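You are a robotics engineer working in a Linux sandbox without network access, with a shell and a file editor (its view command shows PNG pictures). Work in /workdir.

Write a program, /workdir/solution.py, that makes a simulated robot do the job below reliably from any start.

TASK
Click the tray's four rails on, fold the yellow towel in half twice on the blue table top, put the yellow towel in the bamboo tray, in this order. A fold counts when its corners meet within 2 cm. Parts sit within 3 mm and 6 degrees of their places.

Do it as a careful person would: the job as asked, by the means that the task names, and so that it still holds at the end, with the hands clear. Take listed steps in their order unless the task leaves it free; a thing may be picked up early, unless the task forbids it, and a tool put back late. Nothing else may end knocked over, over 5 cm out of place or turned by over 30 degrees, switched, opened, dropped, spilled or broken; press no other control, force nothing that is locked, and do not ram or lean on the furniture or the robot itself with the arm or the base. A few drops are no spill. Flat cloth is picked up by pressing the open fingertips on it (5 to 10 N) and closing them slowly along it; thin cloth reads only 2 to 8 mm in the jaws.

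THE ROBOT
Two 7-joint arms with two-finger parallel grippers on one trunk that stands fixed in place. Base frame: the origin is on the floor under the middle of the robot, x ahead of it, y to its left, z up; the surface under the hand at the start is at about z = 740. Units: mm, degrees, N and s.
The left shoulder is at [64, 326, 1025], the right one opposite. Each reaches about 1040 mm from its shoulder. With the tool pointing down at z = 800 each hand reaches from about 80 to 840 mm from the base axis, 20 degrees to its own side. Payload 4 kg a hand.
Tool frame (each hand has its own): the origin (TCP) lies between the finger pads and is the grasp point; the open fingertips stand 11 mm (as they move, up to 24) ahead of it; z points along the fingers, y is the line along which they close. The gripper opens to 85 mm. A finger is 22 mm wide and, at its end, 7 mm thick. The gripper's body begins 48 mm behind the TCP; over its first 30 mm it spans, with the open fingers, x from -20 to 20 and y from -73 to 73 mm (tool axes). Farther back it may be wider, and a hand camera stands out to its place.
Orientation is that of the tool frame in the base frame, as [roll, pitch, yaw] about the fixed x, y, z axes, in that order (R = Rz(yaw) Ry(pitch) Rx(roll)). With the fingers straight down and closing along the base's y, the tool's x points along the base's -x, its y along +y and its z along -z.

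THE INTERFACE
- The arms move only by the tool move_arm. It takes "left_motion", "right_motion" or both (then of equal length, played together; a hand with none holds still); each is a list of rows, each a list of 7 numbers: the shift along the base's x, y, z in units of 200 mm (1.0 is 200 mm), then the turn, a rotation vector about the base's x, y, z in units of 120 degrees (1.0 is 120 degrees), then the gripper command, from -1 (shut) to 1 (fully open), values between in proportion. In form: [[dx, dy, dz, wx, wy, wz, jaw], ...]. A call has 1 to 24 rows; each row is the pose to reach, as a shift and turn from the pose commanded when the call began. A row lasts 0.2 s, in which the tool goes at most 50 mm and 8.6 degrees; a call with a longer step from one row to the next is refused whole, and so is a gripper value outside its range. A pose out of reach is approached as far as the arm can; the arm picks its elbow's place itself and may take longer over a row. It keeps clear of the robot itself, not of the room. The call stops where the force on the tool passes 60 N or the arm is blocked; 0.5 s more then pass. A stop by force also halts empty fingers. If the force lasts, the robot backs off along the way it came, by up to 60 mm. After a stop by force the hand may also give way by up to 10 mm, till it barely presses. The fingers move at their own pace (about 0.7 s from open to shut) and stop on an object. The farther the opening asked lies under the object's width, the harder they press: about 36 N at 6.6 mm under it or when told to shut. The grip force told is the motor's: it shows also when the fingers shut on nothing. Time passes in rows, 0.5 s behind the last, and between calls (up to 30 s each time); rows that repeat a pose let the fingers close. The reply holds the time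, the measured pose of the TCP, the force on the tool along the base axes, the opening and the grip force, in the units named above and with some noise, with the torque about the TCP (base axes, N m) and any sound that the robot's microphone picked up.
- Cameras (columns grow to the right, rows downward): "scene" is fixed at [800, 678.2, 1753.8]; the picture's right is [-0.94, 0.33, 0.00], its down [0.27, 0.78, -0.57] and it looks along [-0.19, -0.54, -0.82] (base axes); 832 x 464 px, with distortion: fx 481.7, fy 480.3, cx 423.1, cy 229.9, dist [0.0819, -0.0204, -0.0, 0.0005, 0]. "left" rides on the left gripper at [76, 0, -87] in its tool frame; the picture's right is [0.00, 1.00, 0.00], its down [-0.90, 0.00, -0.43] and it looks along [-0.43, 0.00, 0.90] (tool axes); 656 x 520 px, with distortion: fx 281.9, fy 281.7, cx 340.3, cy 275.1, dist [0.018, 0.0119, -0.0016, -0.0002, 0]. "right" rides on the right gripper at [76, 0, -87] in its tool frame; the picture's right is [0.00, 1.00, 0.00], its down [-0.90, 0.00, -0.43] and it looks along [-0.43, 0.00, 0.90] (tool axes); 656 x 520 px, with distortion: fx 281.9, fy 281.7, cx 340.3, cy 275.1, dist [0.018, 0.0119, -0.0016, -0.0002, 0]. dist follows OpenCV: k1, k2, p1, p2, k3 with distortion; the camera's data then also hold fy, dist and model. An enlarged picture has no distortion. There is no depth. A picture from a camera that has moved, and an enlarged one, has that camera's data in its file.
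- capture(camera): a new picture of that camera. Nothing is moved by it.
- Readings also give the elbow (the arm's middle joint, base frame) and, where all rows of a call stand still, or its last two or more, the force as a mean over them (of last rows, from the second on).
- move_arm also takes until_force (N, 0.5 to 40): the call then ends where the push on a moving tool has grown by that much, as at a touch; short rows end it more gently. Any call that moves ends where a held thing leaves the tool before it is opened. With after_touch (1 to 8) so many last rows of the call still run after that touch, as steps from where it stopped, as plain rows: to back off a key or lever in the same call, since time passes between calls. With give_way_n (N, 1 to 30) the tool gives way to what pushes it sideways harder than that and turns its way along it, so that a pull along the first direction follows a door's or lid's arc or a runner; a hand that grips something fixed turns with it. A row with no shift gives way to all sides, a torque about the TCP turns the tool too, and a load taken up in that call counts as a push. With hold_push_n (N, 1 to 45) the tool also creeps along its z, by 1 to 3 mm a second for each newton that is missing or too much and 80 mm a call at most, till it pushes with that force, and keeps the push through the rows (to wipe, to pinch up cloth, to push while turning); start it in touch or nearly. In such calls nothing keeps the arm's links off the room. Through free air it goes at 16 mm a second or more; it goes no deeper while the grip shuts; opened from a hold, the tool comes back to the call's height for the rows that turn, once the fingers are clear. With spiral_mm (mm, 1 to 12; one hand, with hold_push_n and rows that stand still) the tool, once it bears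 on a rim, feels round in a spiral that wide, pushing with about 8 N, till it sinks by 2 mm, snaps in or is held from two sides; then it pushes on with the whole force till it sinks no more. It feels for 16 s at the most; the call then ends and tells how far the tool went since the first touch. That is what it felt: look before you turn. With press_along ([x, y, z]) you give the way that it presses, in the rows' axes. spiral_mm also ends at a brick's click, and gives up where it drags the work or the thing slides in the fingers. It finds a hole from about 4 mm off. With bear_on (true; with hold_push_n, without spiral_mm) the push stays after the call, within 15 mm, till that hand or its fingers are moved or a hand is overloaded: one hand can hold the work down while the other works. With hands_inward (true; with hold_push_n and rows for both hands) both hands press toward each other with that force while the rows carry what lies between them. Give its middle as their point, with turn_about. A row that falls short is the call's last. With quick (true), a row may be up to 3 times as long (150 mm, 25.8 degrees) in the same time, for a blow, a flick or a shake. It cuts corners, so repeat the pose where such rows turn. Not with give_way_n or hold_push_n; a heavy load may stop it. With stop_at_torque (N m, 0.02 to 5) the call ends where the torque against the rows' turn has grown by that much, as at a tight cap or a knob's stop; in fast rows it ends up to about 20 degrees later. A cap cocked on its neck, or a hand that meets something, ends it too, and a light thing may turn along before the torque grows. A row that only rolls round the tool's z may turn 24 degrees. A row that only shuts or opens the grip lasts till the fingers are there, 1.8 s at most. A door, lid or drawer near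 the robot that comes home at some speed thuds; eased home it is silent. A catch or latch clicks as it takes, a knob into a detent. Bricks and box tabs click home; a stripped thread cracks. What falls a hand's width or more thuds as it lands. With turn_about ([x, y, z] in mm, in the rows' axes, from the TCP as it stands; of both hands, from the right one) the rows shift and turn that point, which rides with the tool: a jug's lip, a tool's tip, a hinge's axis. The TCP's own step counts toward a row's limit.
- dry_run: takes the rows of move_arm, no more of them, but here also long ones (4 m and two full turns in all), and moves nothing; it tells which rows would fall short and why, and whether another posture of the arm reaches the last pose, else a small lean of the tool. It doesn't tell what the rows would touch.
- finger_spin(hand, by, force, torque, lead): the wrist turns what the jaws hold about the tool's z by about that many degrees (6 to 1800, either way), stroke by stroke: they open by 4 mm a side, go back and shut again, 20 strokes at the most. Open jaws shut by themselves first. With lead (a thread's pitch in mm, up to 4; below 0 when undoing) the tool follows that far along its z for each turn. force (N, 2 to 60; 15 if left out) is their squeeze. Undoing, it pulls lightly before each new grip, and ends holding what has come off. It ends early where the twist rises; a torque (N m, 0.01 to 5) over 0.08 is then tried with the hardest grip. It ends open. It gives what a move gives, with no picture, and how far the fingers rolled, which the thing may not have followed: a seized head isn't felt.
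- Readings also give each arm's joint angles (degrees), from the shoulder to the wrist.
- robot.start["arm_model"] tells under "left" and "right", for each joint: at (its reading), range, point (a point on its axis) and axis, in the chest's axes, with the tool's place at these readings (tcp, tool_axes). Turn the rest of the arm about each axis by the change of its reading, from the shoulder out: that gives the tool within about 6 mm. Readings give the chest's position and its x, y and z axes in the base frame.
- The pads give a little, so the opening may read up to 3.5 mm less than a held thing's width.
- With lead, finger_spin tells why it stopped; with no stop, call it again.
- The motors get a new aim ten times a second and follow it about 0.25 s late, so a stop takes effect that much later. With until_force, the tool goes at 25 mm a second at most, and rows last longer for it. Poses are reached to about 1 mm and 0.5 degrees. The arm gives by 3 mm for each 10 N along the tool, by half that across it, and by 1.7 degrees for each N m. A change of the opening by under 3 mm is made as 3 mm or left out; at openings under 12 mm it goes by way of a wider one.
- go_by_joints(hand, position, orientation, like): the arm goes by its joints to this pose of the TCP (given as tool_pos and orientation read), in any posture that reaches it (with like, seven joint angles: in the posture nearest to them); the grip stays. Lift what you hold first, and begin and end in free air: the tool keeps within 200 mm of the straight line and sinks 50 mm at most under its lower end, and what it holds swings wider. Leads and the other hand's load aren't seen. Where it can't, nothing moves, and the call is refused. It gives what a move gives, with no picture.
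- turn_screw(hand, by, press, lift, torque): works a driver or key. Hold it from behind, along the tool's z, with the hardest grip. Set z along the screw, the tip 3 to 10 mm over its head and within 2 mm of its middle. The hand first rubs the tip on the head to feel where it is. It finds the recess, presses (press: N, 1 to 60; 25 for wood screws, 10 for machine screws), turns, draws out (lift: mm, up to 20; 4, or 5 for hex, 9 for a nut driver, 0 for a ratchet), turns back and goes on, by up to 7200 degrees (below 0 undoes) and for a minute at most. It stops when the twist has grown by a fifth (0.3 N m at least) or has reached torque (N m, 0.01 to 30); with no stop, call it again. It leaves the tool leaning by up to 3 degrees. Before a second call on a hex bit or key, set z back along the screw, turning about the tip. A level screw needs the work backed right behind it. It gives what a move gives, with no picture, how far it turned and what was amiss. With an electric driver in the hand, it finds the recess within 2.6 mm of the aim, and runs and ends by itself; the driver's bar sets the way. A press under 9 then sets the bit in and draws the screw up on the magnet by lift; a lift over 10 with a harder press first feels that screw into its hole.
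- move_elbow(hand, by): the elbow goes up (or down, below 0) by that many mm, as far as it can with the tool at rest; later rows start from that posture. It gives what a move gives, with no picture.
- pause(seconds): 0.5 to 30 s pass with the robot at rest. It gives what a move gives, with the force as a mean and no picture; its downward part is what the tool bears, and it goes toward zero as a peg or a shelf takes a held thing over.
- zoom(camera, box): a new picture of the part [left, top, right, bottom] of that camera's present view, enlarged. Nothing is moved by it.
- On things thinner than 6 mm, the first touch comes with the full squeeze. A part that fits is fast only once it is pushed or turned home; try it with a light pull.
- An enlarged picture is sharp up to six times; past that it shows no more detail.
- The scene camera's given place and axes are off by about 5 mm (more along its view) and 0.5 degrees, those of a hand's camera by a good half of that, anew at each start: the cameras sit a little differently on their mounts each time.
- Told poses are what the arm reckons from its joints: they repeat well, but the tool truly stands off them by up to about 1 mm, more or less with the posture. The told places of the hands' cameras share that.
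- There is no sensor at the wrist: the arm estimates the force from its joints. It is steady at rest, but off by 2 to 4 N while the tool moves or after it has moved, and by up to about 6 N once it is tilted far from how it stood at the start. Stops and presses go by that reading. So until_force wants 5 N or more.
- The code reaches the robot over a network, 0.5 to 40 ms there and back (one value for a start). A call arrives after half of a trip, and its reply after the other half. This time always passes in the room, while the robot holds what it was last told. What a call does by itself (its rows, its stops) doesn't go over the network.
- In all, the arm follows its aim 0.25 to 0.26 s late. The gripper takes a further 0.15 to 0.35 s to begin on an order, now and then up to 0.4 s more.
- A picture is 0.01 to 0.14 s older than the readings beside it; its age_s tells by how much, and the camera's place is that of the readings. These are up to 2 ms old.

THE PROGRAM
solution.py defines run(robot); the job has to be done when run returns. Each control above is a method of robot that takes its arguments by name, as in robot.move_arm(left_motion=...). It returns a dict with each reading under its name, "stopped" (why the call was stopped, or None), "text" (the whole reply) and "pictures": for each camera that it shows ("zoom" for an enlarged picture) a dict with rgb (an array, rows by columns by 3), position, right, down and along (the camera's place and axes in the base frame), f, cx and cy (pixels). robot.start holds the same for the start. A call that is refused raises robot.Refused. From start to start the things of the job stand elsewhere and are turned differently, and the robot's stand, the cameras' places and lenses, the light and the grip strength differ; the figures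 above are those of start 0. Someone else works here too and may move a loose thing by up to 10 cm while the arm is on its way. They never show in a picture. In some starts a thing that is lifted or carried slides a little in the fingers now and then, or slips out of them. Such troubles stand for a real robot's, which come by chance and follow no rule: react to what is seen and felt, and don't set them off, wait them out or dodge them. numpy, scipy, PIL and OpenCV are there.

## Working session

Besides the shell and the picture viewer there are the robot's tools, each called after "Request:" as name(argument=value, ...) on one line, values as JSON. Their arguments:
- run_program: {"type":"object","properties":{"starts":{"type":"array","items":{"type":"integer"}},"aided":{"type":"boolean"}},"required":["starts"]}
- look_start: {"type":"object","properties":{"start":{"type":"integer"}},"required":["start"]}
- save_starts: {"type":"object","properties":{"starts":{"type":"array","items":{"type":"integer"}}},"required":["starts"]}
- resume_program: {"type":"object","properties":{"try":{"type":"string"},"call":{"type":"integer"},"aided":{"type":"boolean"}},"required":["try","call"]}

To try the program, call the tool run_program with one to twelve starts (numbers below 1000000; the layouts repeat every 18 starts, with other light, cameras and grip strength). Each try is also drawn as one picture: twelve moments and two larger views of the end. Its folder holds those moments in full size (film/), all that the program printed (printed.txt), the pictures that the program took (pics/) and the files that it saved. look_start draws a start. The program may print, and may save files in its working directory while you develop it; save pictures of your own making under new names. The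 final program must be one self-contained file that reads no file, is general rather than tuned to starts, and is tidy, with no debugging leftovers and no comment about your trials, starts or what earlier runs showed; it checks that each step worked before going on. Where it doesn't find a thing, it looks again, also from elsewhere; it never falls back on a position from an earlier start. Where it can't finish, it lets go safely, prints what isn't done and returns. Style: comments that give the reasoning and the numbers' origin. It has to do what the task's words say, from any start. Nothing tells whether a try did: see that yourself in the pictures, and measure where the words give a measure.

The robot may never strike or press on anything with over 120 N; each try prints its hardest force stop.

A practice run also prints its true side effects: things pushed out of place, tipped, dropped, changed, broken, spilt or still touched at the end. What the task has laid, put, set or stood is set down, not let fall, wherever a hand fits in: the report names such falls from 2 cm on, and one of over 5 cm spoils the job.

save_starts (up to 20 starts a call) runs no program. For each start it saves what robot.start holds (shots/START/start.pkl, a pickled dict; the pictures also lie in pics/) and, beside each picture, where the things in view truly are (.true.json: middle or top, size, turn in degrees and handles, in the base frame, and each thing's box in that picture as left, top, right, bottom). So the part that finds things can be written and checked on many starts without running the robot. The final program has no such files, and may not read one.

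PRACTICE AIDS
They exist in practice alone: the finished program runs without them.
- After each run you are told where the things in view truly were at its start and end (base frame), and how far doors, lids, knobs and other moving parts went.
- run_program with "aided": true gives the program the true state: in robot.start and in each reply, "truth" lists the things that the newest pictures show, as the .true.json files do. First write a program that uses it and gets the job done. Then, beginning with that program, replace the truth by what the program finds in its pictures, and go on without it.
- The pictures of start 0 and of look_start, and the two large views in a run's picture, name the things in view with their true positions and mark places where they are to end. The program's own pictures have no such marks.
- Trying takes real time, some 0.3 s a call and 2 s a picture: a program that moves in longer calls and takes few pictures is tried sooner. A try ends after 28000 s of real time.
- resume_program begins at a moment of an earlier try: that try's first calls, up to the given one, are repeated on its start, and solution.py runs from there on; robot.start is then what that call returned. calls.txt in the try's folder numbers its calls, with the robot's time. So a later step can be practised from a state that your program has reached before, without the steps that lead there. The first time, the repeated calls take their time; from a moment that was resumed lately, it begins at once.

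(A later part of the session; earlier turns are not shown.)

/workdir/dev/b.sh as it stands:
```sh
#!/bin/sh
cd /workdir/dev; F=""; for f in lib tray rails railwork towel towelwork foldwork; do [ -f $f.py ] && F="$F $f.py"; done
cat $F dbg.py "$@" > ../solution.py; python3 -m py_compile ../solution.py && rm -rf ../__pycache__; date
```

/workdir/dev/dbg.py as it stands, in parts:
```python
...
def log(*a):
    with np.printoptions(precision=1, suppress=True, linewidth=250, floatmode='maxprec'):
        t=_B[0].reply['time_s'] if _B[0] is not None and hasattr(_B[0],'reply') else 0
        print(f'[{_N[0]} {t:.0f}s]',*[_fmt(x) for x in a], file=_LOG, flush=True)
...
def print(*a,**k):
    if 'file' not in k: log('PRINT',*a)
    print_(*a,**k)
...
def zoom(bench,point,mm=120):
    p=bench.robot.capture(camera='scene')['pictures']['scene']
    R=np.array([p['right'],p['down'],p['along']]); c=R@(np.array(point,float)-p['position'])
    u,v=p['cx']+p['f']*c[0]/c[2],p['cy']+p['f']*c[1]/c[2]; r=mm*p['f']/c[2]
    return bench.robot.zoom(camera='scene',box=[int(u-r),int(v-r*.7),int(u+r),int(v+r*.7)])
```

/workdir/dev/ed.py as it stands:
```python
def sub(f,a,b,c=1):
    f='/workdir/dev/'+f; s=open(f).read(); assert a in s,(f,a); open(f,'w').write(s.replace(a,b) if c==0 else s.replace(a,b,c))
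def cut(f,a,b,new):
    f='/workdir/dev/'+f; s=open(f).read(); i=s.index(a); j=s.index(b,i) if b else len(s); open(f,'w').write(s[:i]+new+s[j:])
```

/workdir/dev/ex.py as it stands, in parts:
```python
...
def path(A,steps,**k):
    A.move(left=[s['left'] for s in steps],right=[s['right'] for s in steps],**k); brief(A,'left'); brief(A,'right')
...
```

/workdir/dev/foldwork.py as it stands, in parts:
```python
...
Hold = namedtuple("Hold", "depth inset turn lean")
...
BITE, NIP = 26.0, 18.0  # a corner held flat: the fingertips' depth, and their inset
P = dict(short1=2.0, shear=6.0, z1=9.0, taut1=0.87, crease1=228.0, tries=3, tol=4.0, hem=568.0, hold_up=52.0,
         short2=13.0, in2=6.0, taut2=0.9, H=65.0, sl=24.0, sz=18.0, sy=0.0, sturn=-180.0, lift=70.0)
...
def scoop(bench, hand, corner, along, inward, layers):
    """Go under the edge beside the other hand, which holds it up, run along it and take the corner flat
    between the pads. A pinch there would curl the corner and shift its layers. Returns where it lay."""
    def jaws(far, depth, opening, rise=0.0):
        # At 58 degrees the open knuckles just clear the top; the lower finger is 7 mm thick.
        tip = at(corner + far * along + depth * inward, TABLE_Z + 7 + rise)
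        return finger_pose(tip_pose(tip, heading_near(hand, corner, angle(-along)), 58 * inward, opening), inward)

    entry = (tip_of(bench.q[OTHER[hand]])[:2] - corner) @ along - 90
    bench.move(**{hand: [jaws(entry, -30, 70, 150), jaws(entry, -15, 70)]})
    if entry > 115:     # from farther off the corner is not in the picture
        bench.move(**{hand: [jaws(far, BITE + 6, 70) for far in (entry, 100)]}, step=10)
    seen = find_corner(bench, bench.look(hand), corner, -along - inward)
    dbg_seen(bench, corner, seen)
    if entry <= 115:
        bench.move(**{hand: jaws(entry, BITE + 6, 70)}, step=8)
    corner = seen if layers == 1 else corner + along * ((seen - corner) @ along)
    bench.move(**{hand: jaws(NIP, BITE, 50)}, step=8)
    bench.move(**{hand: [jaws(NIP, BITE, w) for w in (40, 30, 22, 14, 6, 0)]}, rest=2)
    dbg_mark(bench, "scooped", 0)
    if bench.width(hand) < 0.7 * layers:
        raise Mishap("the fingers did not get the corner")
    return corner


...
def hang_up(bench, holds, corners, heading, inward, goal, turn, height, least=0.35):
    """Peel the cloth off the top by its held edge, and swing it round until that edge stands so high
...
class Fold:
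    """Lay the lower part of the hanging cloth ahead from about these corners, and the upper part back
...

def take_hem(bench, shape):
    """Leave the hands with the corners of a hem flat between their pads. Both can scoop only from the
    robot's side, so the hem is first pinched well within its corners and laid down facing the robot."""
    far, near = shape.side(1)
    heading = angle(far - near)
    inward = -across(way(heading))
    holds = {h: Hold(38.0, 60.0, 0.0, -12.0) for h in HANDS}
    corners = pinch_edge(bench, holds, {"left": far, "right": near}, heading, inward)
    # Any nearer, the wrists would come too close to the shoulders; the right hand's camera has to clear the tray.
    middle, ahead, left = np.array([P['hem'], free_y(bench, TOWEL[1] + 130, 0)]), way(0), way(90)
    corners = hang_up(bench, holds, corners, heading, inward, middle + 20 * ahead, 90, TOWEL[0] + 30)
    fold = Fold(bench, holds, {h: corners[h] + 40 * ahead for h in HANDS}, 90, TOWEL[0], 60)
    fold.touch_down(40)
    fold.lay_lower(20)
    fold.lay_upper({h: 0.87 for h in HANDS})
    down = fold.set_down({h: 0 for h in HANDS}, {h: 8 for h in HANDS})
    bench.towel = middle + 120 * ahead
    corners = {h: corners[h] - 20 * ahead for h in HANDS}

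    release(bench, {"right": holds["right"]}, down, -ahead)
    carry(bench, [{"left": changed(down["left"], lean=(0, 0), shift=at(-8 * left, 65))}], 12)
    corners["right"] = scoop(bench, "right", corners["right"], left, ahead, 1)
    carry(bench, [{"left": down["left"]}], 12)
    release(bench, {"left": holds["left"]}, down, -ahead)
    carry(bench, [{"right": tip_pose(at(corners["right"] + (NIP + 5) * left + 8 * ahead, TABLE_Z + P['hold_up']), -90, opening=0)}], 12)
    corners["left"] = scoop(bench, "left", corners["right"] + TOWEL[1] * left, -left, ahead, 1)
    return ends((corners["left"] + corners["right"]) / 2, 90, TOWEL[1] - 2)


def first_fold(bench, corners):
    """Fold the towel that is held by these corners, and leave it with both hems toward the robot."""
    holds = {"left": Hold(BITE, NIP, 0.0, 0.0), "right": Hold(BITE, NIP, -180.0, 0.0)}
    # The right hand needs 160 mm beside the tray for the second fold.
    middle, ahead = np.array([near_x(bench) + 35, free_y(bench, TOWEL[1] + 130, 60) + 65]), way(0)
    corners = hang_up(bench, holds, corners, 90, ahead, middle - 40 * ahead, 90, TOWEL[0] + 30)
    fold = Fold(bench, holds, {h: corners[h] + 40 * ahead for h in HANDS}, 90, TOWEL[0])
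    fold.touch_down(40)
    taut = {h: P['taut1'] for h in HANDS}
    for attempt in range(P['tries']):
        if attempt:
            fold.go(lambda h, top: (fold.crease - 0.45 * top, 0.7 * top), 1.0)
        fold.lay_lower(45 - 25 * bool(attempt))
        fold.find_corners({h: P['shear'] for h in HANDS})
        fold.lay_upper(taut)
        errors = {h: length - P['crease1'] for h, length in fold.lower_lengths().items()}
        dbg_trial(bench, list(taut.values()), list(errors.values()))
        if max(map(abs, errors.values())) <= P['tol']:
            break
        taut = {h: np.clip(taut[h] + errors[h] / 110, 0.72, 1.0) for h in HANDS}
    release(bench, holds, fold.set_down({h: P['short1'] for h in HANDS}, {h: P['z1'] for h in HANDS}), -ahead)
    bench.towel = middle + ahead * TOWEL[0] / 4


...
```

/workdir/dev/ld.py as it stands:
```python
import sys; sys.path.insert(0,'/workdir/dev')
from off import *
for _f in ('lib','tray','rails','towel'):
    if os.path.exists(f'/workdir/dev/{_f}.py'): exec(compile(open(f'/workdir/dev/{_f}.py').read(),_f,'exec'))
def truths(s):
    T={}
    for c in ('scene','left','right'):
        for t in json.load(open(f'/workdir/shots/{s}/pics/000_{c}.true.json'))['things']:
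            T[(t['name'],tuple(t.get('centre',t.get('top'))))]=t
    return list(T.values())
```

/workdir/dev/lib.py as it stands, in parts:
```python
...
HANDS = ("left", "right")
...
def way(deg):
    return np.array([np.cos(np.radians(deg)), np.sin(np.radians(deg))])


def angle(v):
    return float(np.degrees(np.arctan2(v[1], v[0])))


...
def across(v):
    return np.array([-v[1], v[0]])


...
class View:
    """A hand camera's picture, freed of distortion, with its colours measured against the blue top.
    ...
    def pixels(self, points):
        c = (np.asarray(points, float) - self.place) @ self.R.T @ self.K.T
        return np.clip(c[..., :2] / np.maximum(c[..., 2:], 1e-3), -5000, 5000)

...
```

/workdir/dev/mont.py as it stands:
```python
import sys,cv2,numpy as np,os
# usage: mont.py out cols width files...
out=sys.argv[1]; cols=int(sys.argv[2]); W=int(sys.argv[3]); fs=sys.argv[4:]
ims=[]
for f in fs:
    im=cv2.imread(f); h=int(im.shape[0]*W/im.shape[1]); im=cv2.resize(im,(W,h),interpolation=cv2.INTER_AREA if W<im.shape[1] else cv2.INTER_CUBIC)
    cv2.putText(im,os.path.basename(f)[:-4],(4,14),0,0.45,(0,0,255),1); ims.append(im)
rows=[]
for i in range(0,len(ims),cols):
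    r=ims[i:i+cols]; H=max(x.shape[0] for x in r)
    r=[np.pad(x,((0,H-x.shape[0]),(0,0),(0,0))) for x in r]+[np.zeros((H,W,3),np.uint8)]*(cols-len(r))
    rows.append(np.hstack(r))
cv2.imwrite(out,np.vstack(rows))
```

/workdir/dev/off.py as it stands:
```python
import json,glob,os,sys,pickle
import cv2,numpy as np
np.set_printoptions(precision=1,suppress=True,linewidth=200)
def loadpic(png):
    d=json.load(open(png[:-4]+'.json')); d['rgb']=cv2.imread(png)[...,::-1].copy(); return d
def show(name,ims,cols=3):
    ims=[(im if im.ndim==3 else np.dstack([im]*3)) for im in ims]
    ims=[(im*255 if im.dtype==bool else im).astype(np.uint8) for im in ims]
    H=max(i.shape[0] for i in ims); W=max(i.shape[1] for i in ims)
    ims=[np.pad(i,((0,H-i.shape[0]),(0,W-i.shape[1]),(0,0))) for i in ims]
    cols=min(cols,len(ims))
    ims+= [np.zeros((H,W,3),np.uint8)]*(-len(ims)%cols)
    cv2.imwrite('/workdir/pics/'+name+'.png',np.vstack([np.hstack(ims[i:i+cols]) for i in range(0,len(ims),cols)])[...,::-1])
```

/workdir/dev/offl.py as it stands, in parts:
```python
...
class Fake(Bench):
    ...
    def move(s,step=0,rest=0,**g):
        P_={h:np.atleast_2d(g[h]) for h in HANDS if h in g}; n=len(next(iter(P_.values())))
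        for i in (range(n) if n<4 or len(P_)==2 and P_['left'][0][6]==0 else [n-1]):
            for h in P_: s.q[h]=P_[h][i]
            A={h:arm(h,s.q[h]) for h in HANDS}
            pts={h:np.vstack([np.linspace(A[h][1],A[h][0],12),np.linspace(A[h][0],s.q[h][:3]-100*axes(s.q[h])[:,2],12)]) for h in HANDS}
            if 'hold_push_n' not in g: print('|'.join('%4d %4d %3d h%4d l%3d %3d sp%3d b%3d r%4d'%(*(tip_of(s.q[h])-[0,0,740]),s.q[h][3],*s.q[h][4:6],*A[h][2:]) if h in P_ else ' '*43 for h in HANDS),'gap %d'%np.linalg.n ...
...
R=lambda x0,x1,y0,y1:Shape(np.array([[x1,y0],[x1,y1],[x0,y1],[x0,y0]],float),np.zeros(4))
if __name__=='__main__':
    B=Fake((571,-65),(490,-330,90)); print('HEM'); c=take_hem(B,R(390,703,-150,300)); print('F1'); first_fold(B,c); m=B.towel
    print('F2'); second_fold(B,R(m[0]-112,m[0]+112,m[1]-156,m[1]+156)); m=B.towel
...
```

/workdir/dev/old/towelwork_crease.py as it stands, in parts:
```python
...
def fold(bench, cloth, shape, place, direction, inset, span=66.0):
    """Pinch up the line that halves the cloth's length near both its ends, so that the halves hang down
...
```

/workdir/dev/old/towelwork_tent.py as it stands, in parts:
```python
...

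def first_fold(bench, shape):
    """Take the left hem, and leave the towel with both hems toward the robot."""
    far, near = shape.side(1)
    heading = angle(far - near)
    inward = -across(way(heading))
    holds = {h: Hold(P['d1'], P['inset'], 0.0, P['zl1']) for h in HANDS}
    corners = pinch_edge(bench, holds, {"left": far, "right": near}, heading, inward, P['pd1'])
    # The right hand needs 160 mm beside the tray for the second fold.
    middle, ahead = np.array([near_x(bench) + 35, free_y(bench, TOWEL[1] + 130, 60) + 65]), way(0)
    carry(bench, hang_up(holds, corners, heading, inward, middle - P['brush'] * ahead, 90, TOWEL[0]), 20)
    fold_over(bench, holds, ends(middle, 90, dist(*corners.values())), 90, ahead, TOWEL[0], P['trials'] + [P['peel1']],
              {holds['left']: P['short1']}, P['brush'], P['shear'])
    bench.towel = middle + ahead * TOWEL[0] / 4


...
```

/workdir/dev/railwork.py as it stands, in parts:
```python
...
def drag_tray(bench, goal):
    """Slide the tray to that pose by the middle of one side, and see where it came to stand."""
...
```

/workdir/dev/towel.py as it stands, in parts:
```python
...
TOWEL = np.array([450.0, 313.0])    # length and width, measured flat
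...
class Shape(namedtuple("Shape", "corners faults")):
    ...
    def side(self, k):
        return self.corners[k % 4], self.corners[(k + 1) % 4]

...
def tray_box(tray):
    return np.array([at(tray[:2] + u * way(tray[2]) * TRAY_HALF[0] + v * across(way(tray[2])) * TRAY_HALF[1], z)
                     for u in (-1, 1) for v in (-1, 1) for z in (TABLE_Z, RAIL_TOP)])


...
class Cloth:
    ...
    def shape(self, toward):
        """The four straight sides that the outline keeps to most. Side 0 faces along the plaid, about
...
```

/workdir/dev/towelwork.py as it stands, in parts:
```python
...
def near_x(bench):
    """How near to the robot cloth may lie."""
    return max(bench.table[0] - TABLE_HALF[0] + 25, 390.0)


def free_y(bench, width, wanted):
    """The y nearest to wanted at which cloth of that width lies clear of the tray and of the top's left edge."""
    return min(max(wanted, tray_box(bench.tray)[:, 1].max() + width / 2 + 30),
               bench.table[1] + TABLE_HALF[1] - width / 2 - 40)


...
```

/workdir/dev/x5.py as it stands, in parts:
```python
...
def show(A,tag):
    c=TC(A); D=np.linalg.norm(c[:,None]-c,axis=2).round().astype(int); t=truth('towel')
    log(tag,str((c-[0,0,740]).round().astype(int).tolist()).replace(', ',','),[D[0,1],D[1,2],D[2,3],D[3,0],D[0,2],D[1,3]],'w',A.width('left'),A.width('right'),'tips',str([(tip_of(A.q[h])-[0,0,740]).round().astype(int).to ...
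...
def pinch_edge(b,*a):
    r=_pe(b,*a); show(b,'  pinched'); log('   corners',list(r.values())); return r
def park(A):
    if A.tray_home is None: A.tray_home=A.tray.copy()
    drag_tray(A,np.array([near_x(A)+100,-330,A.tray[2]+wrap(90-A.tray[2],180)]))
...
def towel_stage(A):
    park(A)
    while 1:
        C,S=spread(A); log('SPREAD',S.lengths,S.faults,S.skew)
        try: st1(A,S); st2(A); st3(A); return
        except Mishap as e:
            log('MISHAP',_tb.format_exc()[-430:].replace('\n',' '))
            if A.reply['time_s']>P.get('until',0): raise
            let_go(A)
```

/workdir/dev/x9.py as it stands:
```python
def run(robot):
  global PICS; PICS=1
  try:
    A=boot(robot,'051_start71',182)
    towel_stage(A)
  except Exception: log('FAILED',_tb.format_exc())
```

```bash
cd /workdir/dev; python3 - <<'E'
exec(open('ed.py').read())
sub('x5.py','''    park(A)
    while 1:''','''    over=tray_box(A.tray)[:,1].max()+195
    if over>15:
        if A.tray_home is None: A.tray_home=A.tray.copy()
        drag_tray(A,A.tray-[0,over,0])
    while 1:''')
E
./b.sh cx.py x5.py x9.py
```

```text
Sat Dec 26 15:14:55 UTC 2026
```

Request:
resume_program(try="051_start71", call=182, aided=true)

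```text
start 71: the program ran to its end; ended at 386 s after 56 calls; force stops 0; side effects: glass towel is still touched; picture: runs/064_start71/film.png
truly, at the start (base frame, mm): bamboo tray middle [598.0, -316.0, 758.0], turned 92.0 degrees; long tray rail middle [381.0, 124.0, 747.0], turned 102.0 degrees; long tray rail middle [365.0, 356.0, 747.0], turned -120.0 degrees; short tray rail middle [432.0, 240.0, 753.0], turned -1.0 degrees; short tray rail middle [639.0, 174.0, 747.0], turned -108.0 degrees; yellow towel middle [519.0, -41.0, 760.0], its own corners [[458.0, 59.0, 741.0], [455.0, -84.0, 741.0], [633.0, -103.0, 741.0], [579.0, 87.0, 741.0]], 22% lying open; blue table top top [571.0, -65.0, 740.0], turned 90.0 degrees; bamboo tray top [598.0, -316.0, 748.0], turned -88.0 degrees; cutlery divider middle [411.0, 510.0, 795.0], turned -90.0 degrees; cutlery holder middle [508.0, 510.0, 784.0], turned -90.0 degrees; cutlery divider middle [375.0, 510.0, 795.0], turned -90.0 degrees; divider packing middle [393.0, 510.0, 752.0], turned -90.0 degrees; drain bung middle [313.0, 510.0, 751.0], turned -90.0 degrees; glass prong middle [485.0, 595.0, 801.0], turned -90.0 degrees; glass prong middle [529.0, 595.0, 801.0], turned -90.0 degrees; glass prong middle [441.0, 595.0, 801.0], turned -90.0 degrees
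truly, at the end (base frame, mm): bamboo tray middle [598.0, -316.0, 758.0], turned 92.0 degrees; long tray rail middle [602.0, -422.0, 779.0], turned 92.0 degrees; long tray rail middle [593.0, -210.0, 779.0], turned 92.0 degrees; short tray rail middle [455.0, -322.0, 779.0], turned -88.0 degrees; short tray rail middle [741.0, -311.0, 779.0], turned -88.0 degrees; yellow towel middle [717.0, 63.0, 752.0], its own corners [[573.0, -101.0, 741.0], [656.0, -81.0, 741.0], [665.0, 231.0, 742.0], [598.0, 168.0, 842.0]], 53% lying open; blue table top top [571.0, -65.0, 740.0], turned 90.0 degrees; bamboo tray top [598.0, -316.0, 748.0], turned -88.0 degrees; cutlery holder middle [508.0, 510.0, 784.0], turned -90.0 degrees; cutlery divider middle [411.0, 510.0, 795.0], turned -90.0 degrees; divider packing middle [393.0, 510.0, 752.0], turned -90.0 degrees; cutlery divider middle [375.0, 510.0, 795.0], turned -90.0 degrees
```

```bash
cd /workdir; cut -c1-420 runs/064_start71/log.txt; tail -12 runs/064_start71/joints.txt | sed 's/, /,/g'; P=runs/064_start71; python3 dev/mont.py pics/m.png 3 520 $(ls $P/pics/*_left.png $P/pics/*_right.png | sort | tail -6)
```

```text
[3 312s] see 1.01 [[387,308,741],[391,-143,741],[702,-145,741],[700,308,741]] (451 311 453 313 552 547) 0.97 747
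[15 325s] see 1.00 [[399,296,741],[391,-150,741],[701,-166,741],[712,286,741]] (446 310 452 313 552 541) 0.98 747
[27 339s] see 1.01 [[385,283,741],[392,-168,741],[704,-165,741],[698,286,741]] (451 312 451 313 550 547) 1.00 746
[27 339s] SPREAD [452.6 313.7 452.8 316. ] [3.7 2.7 7.4 7.4] 2.62
[35 349s]   pinched [[406,282,1],[394,-161,1],[705,-162,1],[664,263,29]] (443 311 428 260 535 503) w 2.90 2.30 tips [[642,244,0],[449,245,0]] top 39
[35 349s]    corners ([700. 286.] [386.7 282.2])
[38 357s]   carried [[577,-105,443],[606,-67,21],[583,237,44],[580,182,465]] (425 306 425 288 526 510) w 2.30 2.30 tips [[588,149,441],[589,-44,441]] top 472
[47 373s]   open [[574,-104,1],[656,-82,1],[664,231,2],[599,177,39]] (85 313 92 285 347 268) w 2.30 43.9 tips [[606,148,8],[584,-44,9]] top 46
[51 376s]   off [[574,-104,1],[656,-82,1],[665,231,2],[599,177,39]] (85 313 93 285 347 268) w 2.30 43.9 tips [[606,149,8],[583,-46,88]] top 46
[56 382s]   REACH (left_joint angles: [29.7, 48.9, 21.2, 73.4, -18.1, 61.0, -96.4] right_joint angles: [95.3, 51.3, 63.3, 107.1, -9.3, 8.7, -125.9] right hand out of reach, approached as far as the arm can: row 10 (row 10: the arm would meet the robot's body; short by 5.0 mm and 7.0 degrees)) {'left': array([611.1, 140.3, 836.5,  90. ,  -0. ,   0. ,   0. ]), 'right': array([563. ,  10.3, 900. , -14. ,  28.2,  -0.3,  
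[56 386s] MISHAP ers["right"], left, ahead, 1)                        ~~~~~^^^^^^^^^^^^^^^^^^^^^^^^^^^^^^^^^^^^^^^^^^^^^^^^^^   File "solution.py", line 1370, in scoop     bench.move(**{hand: [jaws(entry, -30, 70, 150), jaws(entry, -15, 70)]})     ~~~~~~~~~~^^^^^^^^^^^^^^^^^^^^^^^^^^^^^^^^^^^^^^^^^^^^^^^^^^^^^^^^^^^^^   File "solution.py", line 317, in move     raise Mishap("a pose was out of reach") <run_path>.Misha
[56 386s] FAILED Traceback (most recent call last):
  File "solution.py", line 1730, in run
    towel_stage(A)
    ~~~~~~~~~~~^^^
  File "solution.py", line 1721, in towel_stage
    try: st1(A,S); st2(A); st3(A); return
         ~~~^^^^^
  File "solution.py", line 1705, in st1
    c=take_hem(A,S); log('HEM',list(c.values())); first_fold(A,c)
  File "solution.py", line 1508, in take_hem
    corners["right"] = scoop(bench, "right", corners["right"], left, ahead, 1)
                       ~~~~~^^^^^^^^^^^^^^^^^^^^^^^^^^^^^^^^^^^^^^^^^^^^^^^^^^
  File "solution.py", line 1370, in scoop
    bench.move(**{hand: [jaws(entry, -30, 70, 150), jaws(entry, -15, 70)]})
    ~~~~~~~~~~^^^^^^^^^^^^^^^^^^^^^^^^^^^^^^^^^^^^^^^^^^^^^^^^^^^^^^^^^^^^^
  File "solution.py", line 317, in move
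    raise Mishap("a pose was out of reach")
<run_path>.Mishap: a pose was out of reach

39 move_arm 359 [624,150,1178] [24,36,21,33,-16,102,-102] [289,236,1365] [623,-49,1177] [22,39,-13,28,7,99,61] [309,-235,1351]
40 move_arm 360 [702,150,1150] [21,41,21,31,-17,92,-100] [321,238,1342] [699,-49,1150] [20,43,-12,28,8,87,64] [332,-238,1332]
41 move_arm 364 [831,151,975] [17,58,20,30,-20,71,-97] [405,230,1244] [831,-50,976] [17,59,-11,32,10,61,68] [405,-233,1245]
42 move_arm 365 [817,151,975] [18,57,20,31,-19,72,-98] [401,228,1250] [815,-49,973] [18,60,-11,28,9,68,67] [408,-226,1237]
43 move_arm 368 [706,149,912] [19,62,19,28,-18,94,-100] [416,216,1217] [705,-46,911] [20,63,-12,27,7,87,65] [414,-208,1217]
44 move_arm 370 [669,149,828] [20,66,18,36,-18,90,-99] [425,205,1194] [667,-46,828] [20,69,-12,30,7,88,64] [429,-198,1178]
45 move_arm 372 [610,148,771] [24,62,19,59,-20,74,-96] [400,183,1224] [611,-45,772] [21,67,-12,45,6,79,61] [424,-197,1188]
46 move_arm 373 [610,148,771] [24,62,19,59,-20,74,-96] [400,183,1223] [589,-44,773] [21,64,-13,52,6,75,60] [416,-201,1209]
50 move_arm 376 [610,148,771] [24,62,19,59,-20,74,-96] [400,183,1224] [588,-46,852] [21,59,-14,49,6,84,60] [398,-208,1243]
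54 move_arm 378 [611,140,836] [30,49,21,74,-18,61,-96] [339,177,1300] [588,-46,852] [21,59,-13,49,6,84,60] [399,-208,1243]
55 move_arm 382 [611,140,836] [30,49,21,73,-18,61,-96] [339,177,1300] [563,10,900] [62,38,30,93,2,31,-56] [188,-103,1355]
56 move_arm 386 [611,140,836] [30,49,21,73,-18,61,-96] [339,177,1300] [547,43,928] [95,51,63,107,-9,9,-126] [38,2,1283]
```

View /workdir/pics/m.png

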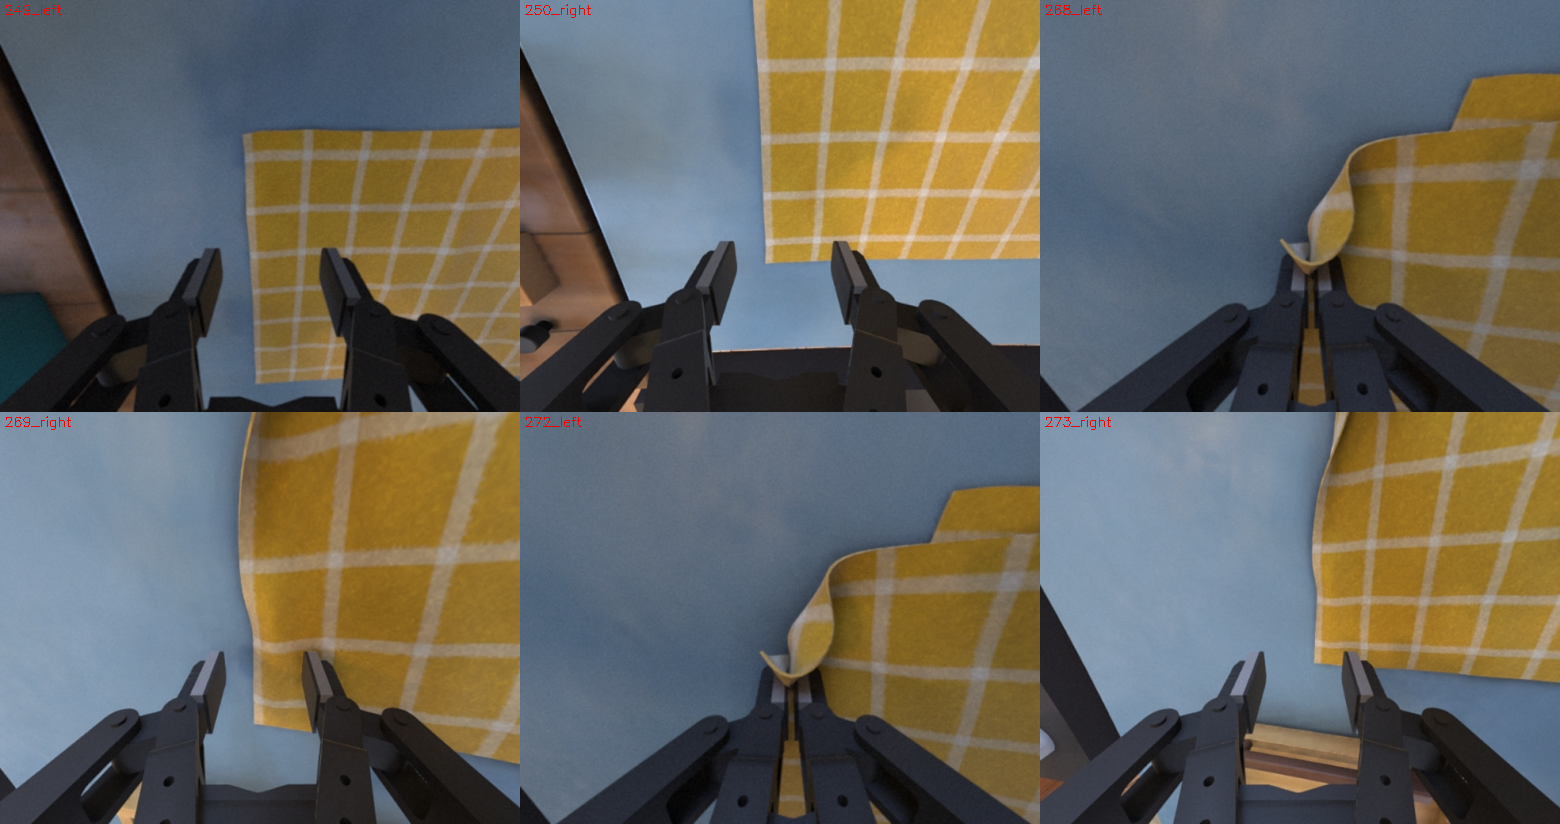

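```bash
cd /workdir; P=runs/063_start78/pics; ls $P/*zoom.png | xargs -n1 basename | tr '\n' ' '; python3 - <<'E'
import sys; sys.path.insert(0,'/workdir/dev')
from ld import *
def crop(f,pt,r=45,S=380):
    d=loadpic(f); v=View(d,np.zeros(6),0); u=v.pixels(np.array(pt,float)); s=r*d['f']/np.linalg.norm(np.array(pt)-v.place)
    M=np.array([[S/(2*s),0,S/2-u[0]*S/(2*s)],[0,S/(2*s),S/2-u[1]*S/(2*s)]]); return cv2.warpAffine(np.clip(np.exp(v.log)-12,0,255).astype(np.uint8),M,(S,S),flags=cv2.INTER_CUBIC)
P='/workdir/runs/063_start78/pics/'
z=sorted(glob.glob(P+'*zoom.png'))
ims=[cv2.resize(cv2.imread(f)[...,::-1],(506,380)) for f in (z[0],z[2])]
ims+=[crop(P+'493_right.png',[425,268,742],60),crop(P+'521_right.png',[490,-75,742],60)]
P='/workdir/runs/063_start81/pics/'
z=sorted(glob.glob(P+'*zoom.png'))
ims+=[cv2.resize(cv2.imread(f)[...,::-1],(506,380)) for f in (z[0],z[2])]
show('m',ims,3)
E
```

```text
484_zoom.png 485_zoom.png 488_zoom.png 489_zoom.png 533_zoom.png 534_zoom.png 537_zoom.png 538_zoom.png 582_zoom.png 583_zoom.png 
```

View /workdir/pics/m.png

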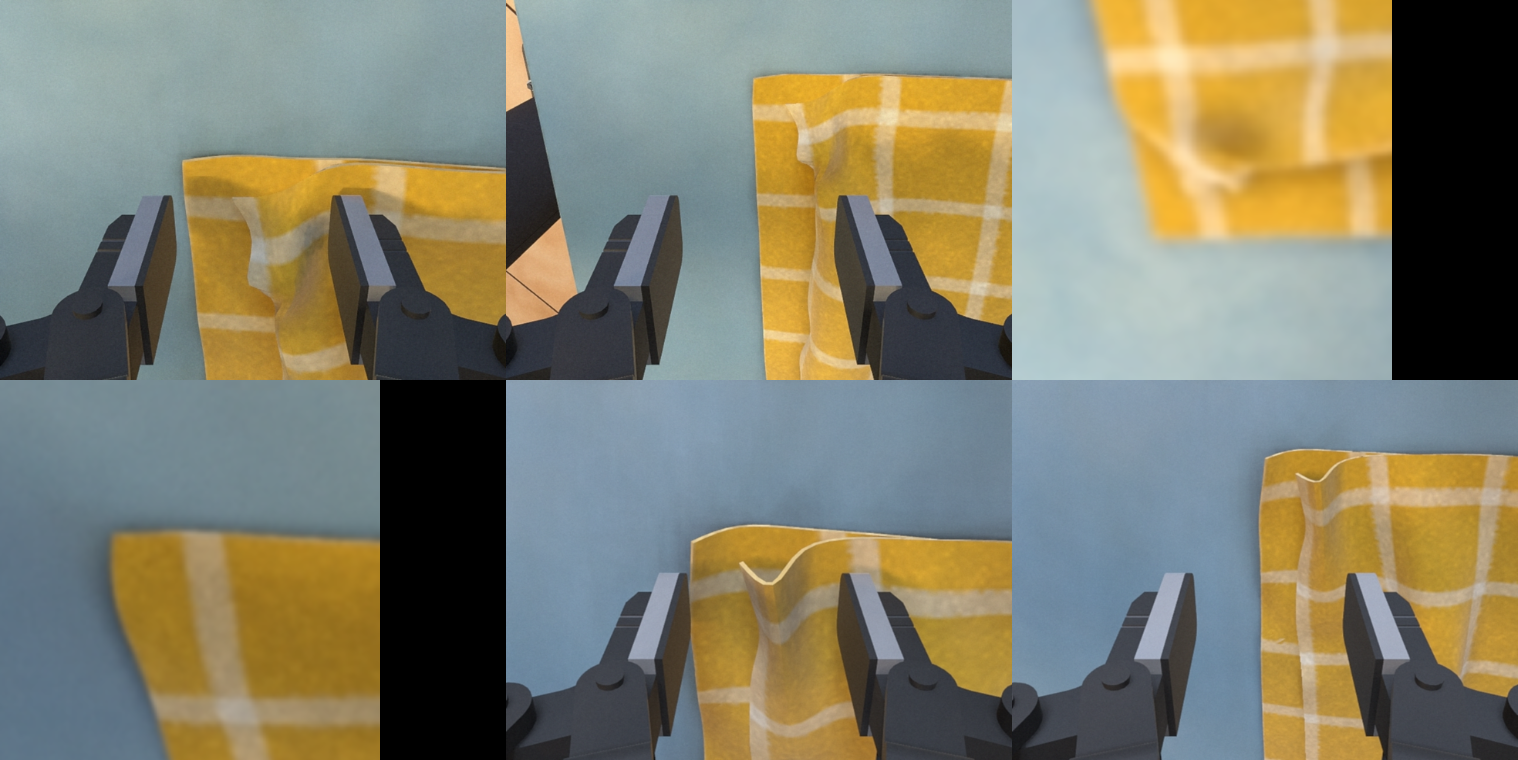

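```bash
cd /workdir/dev; cp foldwork.py old/foldwork_scoop2.py; python3 - <<'E'
exec(open('ed.py').read())
f='foldwork.py'
cut(f,'def take_hem(','    fold = Fold(bench, holds, {h: corners[h] + 40 * ahead for h in HANDS}, 90, TOWEL[0])\n','''def first_fold(bench, shape):
    """Take the left hem, and leave the towel with both hems toward the robot."""
    far, near = shape.side(1)
    heading = angle(far - near)
    inward = -across(way(heading))
    holds = {h: Hold(38.0, P['inset'], 0.0, P['zl1']) for h in HANDS}
    corners = pinch_edge(bench, holds, {"left": far, "right": near}, heading, inward)
    # The right hand needs 160 mm beside the tray for the second fold.
    middle, ahead = np.array([near_x(bench) + 35, free_y(bench, TOWEL[1] + 130, 60) + 65]), way(0)
    corners = hang_up(bench, holds, corners, heading, inward, middle - 40 * ahead, 90, TOWEL[0] + 30)
''')
sub(f,"length - P['crease1'] for h","length - P['crease1'][h] for h")
sub(f,"taut = {h: P['taut1'] for h in HANDS}","taut = dict(P['taut1'])")
sub(f,"short1=2.0, shear=6.0, z1=9.0, taut1=0.87, crease1=228.0, tries=3, tol=4.0, hem=568.0, hold_up=52.0,","short1=2.0, shear=8.0, z1=18.0, zl1=0.0, inset=20.0, taut1={'left': 0.88, 'right': 0.85}, crease1={'left': 229.0, 'right': 223.0}, tries=4, tol=3.0,")
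sub(f,'''    if entry > 115:     # from farther off the corner is not in the picture
        bench.move(**{hand: [jaws(far, BITE + 6, 70) for far in (entry, 100)]}, step=10)
''','')
sub(f,'''    if entry <= 115:
        bench.move(**{hand: jaws(entry, BITE + 6, 70)}, step=8)
    corner = seen if layers == 1 else corner + along * ((seen - corner) @ along)
''','''    bench.move(**{hand: jaws(entry, BITE + 6, 70)}, step=8)
    corner = corner + along * ((seen - corner) @ along)
''')
sub('x5.py',"c=take_hem(A,S); log('HEM',list(c.values())); first_fold(A,c)","first_fold(A,S)")
sub('offl.py',"print('HEM'); c=take_hem(B,R(390,703,-150,300)); print('F1'); first_fold(B,c)","print('F1'); first_fold(B,R(390,703,-165,285))")
E
python3 offl.py | head -20 | tail -4; ./b.sh cx.py x5.py x9.py
```

```text
 652  281 182 h  90 l  0   0 sp633 b 75 r  94| 652    7 182 h  90 l  1   0 sp703 b 87 r  60 gap 275
 548  289 126 h  90 l  0   0 sp516 b 55 r  94| 545   15 129 h  90 l  0   0 sp617 b 68 r  54 gap 273
 512  289  55 h  90 l  0   0 sp462 b 40 r  94| 512   15  55 h  90 l  0   0 sp573 b 54 r  52 gap 273
 564  289 128 h  90 l  0   0 sp532 b 57 r  94| 564   15 128 h  90 l  0   0 sp631 b 70 r  55 gap 273
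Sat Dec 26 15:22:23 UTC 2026
```

Request:
resume_program(try="051_start71", call=182, aided=true)

```text
start 71: the program ran to its end; ended at 449 s after 109 calls; force stops 0; side effects: glass towel is still touched; picture: runs/065_start71/film.png
truly, at the start (base frame, mm): bamboo tray middle [598.0, -316.0, 758.0], turned 92.0 degrees; long tray rail middle [381.0, 124.0, 747.0], turned 102.0 degrees; long tray rail middle [365.0, 356.0, 747.0], turned -120.0 degrees; short tray rail middle [432.0, 240.0, 753.0], turned -1.0 degrees; short tray rail middle [639.0, 174.0, 747.0], turned -108.0 degrees; yellow towel middle [519.0, -41.0, 760.0], its own corners [[458.0, 59.0, 741.0], [455.0, -84.0, 741.0], [633.0, -103.0, 741.0], [579.0, 87.0, 741.0]], 22% lying open; blue table top top [571.0, -65.0, 740.0], turned 90.0 degrees; bamboo tray top [598.0, -316.0, 748.0], turned -88.0 degrees; cutlery divider middle [411.0, 510.0, 795.0], turned -90.0 degrees; cutlery holder middle [508.0, 510.0, 784.0], turned -90.0 degrees; cutlery divider middle [375.0, 510.0, 795.0], turned -90.0 degrees; divider packing middle [393.0, 510.0, 752.0], turned -90.0 degrees; drain bung middle [313.0, 510.0, 751.0], turned -90.0 degrees; glass prong middle [485.0, 595.0, 801.0], turned -90.0 degrees; glass prong middle [529.0, 595.0, 801.0], turned -90.0 degrees; glass prong middle [441.0, 595.0, 801.0], turned -90.0 degrees
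truly, at the end (base frame, mm): bamboo tray middle [598.0, -316.0, 758.0], turned 92.0 degrees; long tray rail middle [602.0, -422.0, 779.0], turned 92.0 degrees; long tray rail middle [593.0, -210.0, 779.0], turned 92.0 degrees; short tray rail middle [455.0, -322.0, 779.0], turned -88.0 degrees; short tray rail middle [741.0, -311.0, 779.0], turned -88.0 degrees; yellow towel middle [539.0, 122.0, 751.0], its own corners [[509.0, -9.0, 779.0], [523.0, -15.0, 783.0], [444.0, 273.0, 763.0], [451.0, 267.0, 751.0]], 35% lying open; blue table top top [571.0, -65.0, 740.0], turned 90.0 degrees; bamboo tray top [598.0, -316.0, 748.0], turned -88.0 degrees
```

```bash
cd /workdir; sed -n '/SPREAD/,$p' runs/065_start71/log.txt | cut -c1-330; P=runs/065_start71; python3 dev/mont.py pics/m.png 3 520 $(ls $P/pics/*_left.png $P/pics/*_right.png | sort | tail -9)
```

```text
[27 338s] SPREAD [451.2 313.4 453.1 316.2] [3.2 2.8 7.  7. ] 2.66
[35 347s]   pinched [[388,247,2],[393,-162,1],[704,-161,1],[700,244,3]] (409 311 405 312 516 509) w 2.90 6.00 tips [[684,244,0],[408,244,1]] top 18
[35 347s]    corners ([700.4 285.2] [386.5 281.7])
[38 354s]   carried [[385,-33,442],[396,-19,19],[366,290,22],[383,277,444]] (423 310 423 310 530 518) w 2.90 2.90 tips [[385,262,442],[386,-12,442]] top 459
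[44 363s]    corners ([427.6 295.4] [427.4 -13.4])
[48 368s] TRIAL (0.88 0.85) crease (17.0 1.00)
[49 368s]   at C [[515,-14,56],[428,-22,2],[427,286,1],[515,289,56]] (103 308 104 303 317 327) w 2.90 2.90 tips [[515,275,54],[516,7,55]] top 71
[54 375s]    corners ([422.8 295.1] [436.9 -14.3])
[58 380s] TRIAL (1.00 0.86) crease (-1.00 -16.0)
[59 380s]   at C [[524,-15,57],[437,-23,2],[421,287,1],[509,290,57]] (103 310 104 305 324 326) w 2.90 2.90 tips [[510,276,55],[525,6,56]] top 72
[64 386s]    corners ([421.9 295.3] [436.5 -15. ])
[68 391s] TRIAL (0.99 0.72) crease (2.00 -13.0)
[69 391s]   at C [[524,-16,56],[437,-23,2],[421,287,1],[509,289,57]] (103 310 104 305 325 325) w 2.90 2.90 tips [[510,275,55],[524,5,54]] top 72
[74 398s]    corners ([422.2 295.4] [436.6 -14.9])
[78 404s] TRIAL (1.00 0.72) crease (1.00 -16.0)
[79 404s]   at C [[524,-15,57],[437,-23,2],[421,287,1],[509,290,58]] (103 310 105 305 324 326) w 2.90 2.90 tips [[510,275,56],[525,5,56]] top 73
[82 407s]   open [[460,-12,4],[437,-24,2],[421,286,1],[437,293,2]] (26 310 17 306 301 317) w 43.6 43.9 tips [[441,274,15],[455,5,15]] top 34
[86 410s]   off [[460,-12,4],[437,-24,2],[421,286,1],[437,293,2]] (26 310 17 306 301 317) w 43.6 43.9 tips [[439,276,95],[454,5,94]] top 34
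[91 413s] see 0.51 [[460,-12,744],[437,-24,742],[421,286,741],[437,293,742]] (26 310 17 306 301 317) 0.50 774
[91 413s] FOLD1 [325.1 227.3 327.4 210. ] [ 4.9 13.8 13.8  5.5] 3.11
[98 424s]   pinched [[467,-16,4],[449,-30,2],[426,283,1],[442,289,2]] (23 314 17 306 302 319) w 3.60 85.2 tips [[619,20,1],[401,-399,256]] top 33
[98 424s]    corners ([645.1 -17.7])
[102 434s]    guess [434.3 -27. ] seen [465.1 -29.9]
[103 434s]   under [[486,-14,5],[468,-31,2],[430,279,1],[446,285,2]] (25 312 17 302 298 317) w 3.20 69.9 tips [[609,23,63],[521,-12,31]] top 92
[107 441s]   scooped [[468,-21,21],[455,-31,22],[429,273,1],[445,280,2]] (16 306 17 302 297 312) w 3.20 3.20 tips [[609,23,63],[482,0,7]] top 90
[109 444s]   STOP stopped in row 17 (left hand): the arm was blocked None
[109 449s] MISHAP py", line 1667, in carry     _carry(b,st,step)     ~~~~~~^^^^^^^^^^^   File "solution.py", line 1171, in carry     bench.move(**{h: [s[h] for s in stations] for h in stations[0]}, step=step)     ~~~~~~~~~~^^^^^^^^^^^^^^^^^^^^^^^^^^^^^^^^^^^^^^^^^^^^^^^^^^^^^^^^^^^^^^^^^   File "solution.py", line 315, in move  
[109 449s] FAILED Traceback (most recent call last):
  File "solution.py", line 1702, in run
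    towel_stage(A)
    ~~~~~~~~~~~^^^
  File "solution.py", line 1693, in towel_stage
    try: st1(A,S); st2(A); st3(A); return
                   ~~~^^^
  File "solution.py", line 1680, in st2
    second_fold(A,S)
    ~~~~~~~~~~~^^^^^
  File "solution.py", line 1520, in second_fold
    corners = hang_up(bench, holds, corners, heading, inward, middle - 90 * ahead, turn, TOWEL[1] + 30)
  File "solution.py", line 1418, in hang_up
    carry(bench, stations, 20)
    ~~~~~^^^^^^^^^^^^^^^^^^^^^
  File "solution.py", line 1667, in carry
    _carry(b,st,step)
    ~~~~~~^^^^^^^^^^^
  File "solution.py", line 1171, in carry
    bench.move(**{h: [s[h] for s in stations] for h in stations[0]}, step=step)
    ~~~~~~~~~~^^^^^^^^^^^^^^^^^^^^^^^^^^^^^^^^^^^^^^^^^^^^^^^^^^^^^^^^^^^^^^^^^
  File "solution.py", line 315, in move
    raise Mishap(reply["stopped"].split(";")[0])
<run_path>.Mishap: stopped in row 17 (left hand): the arm was blocked
```

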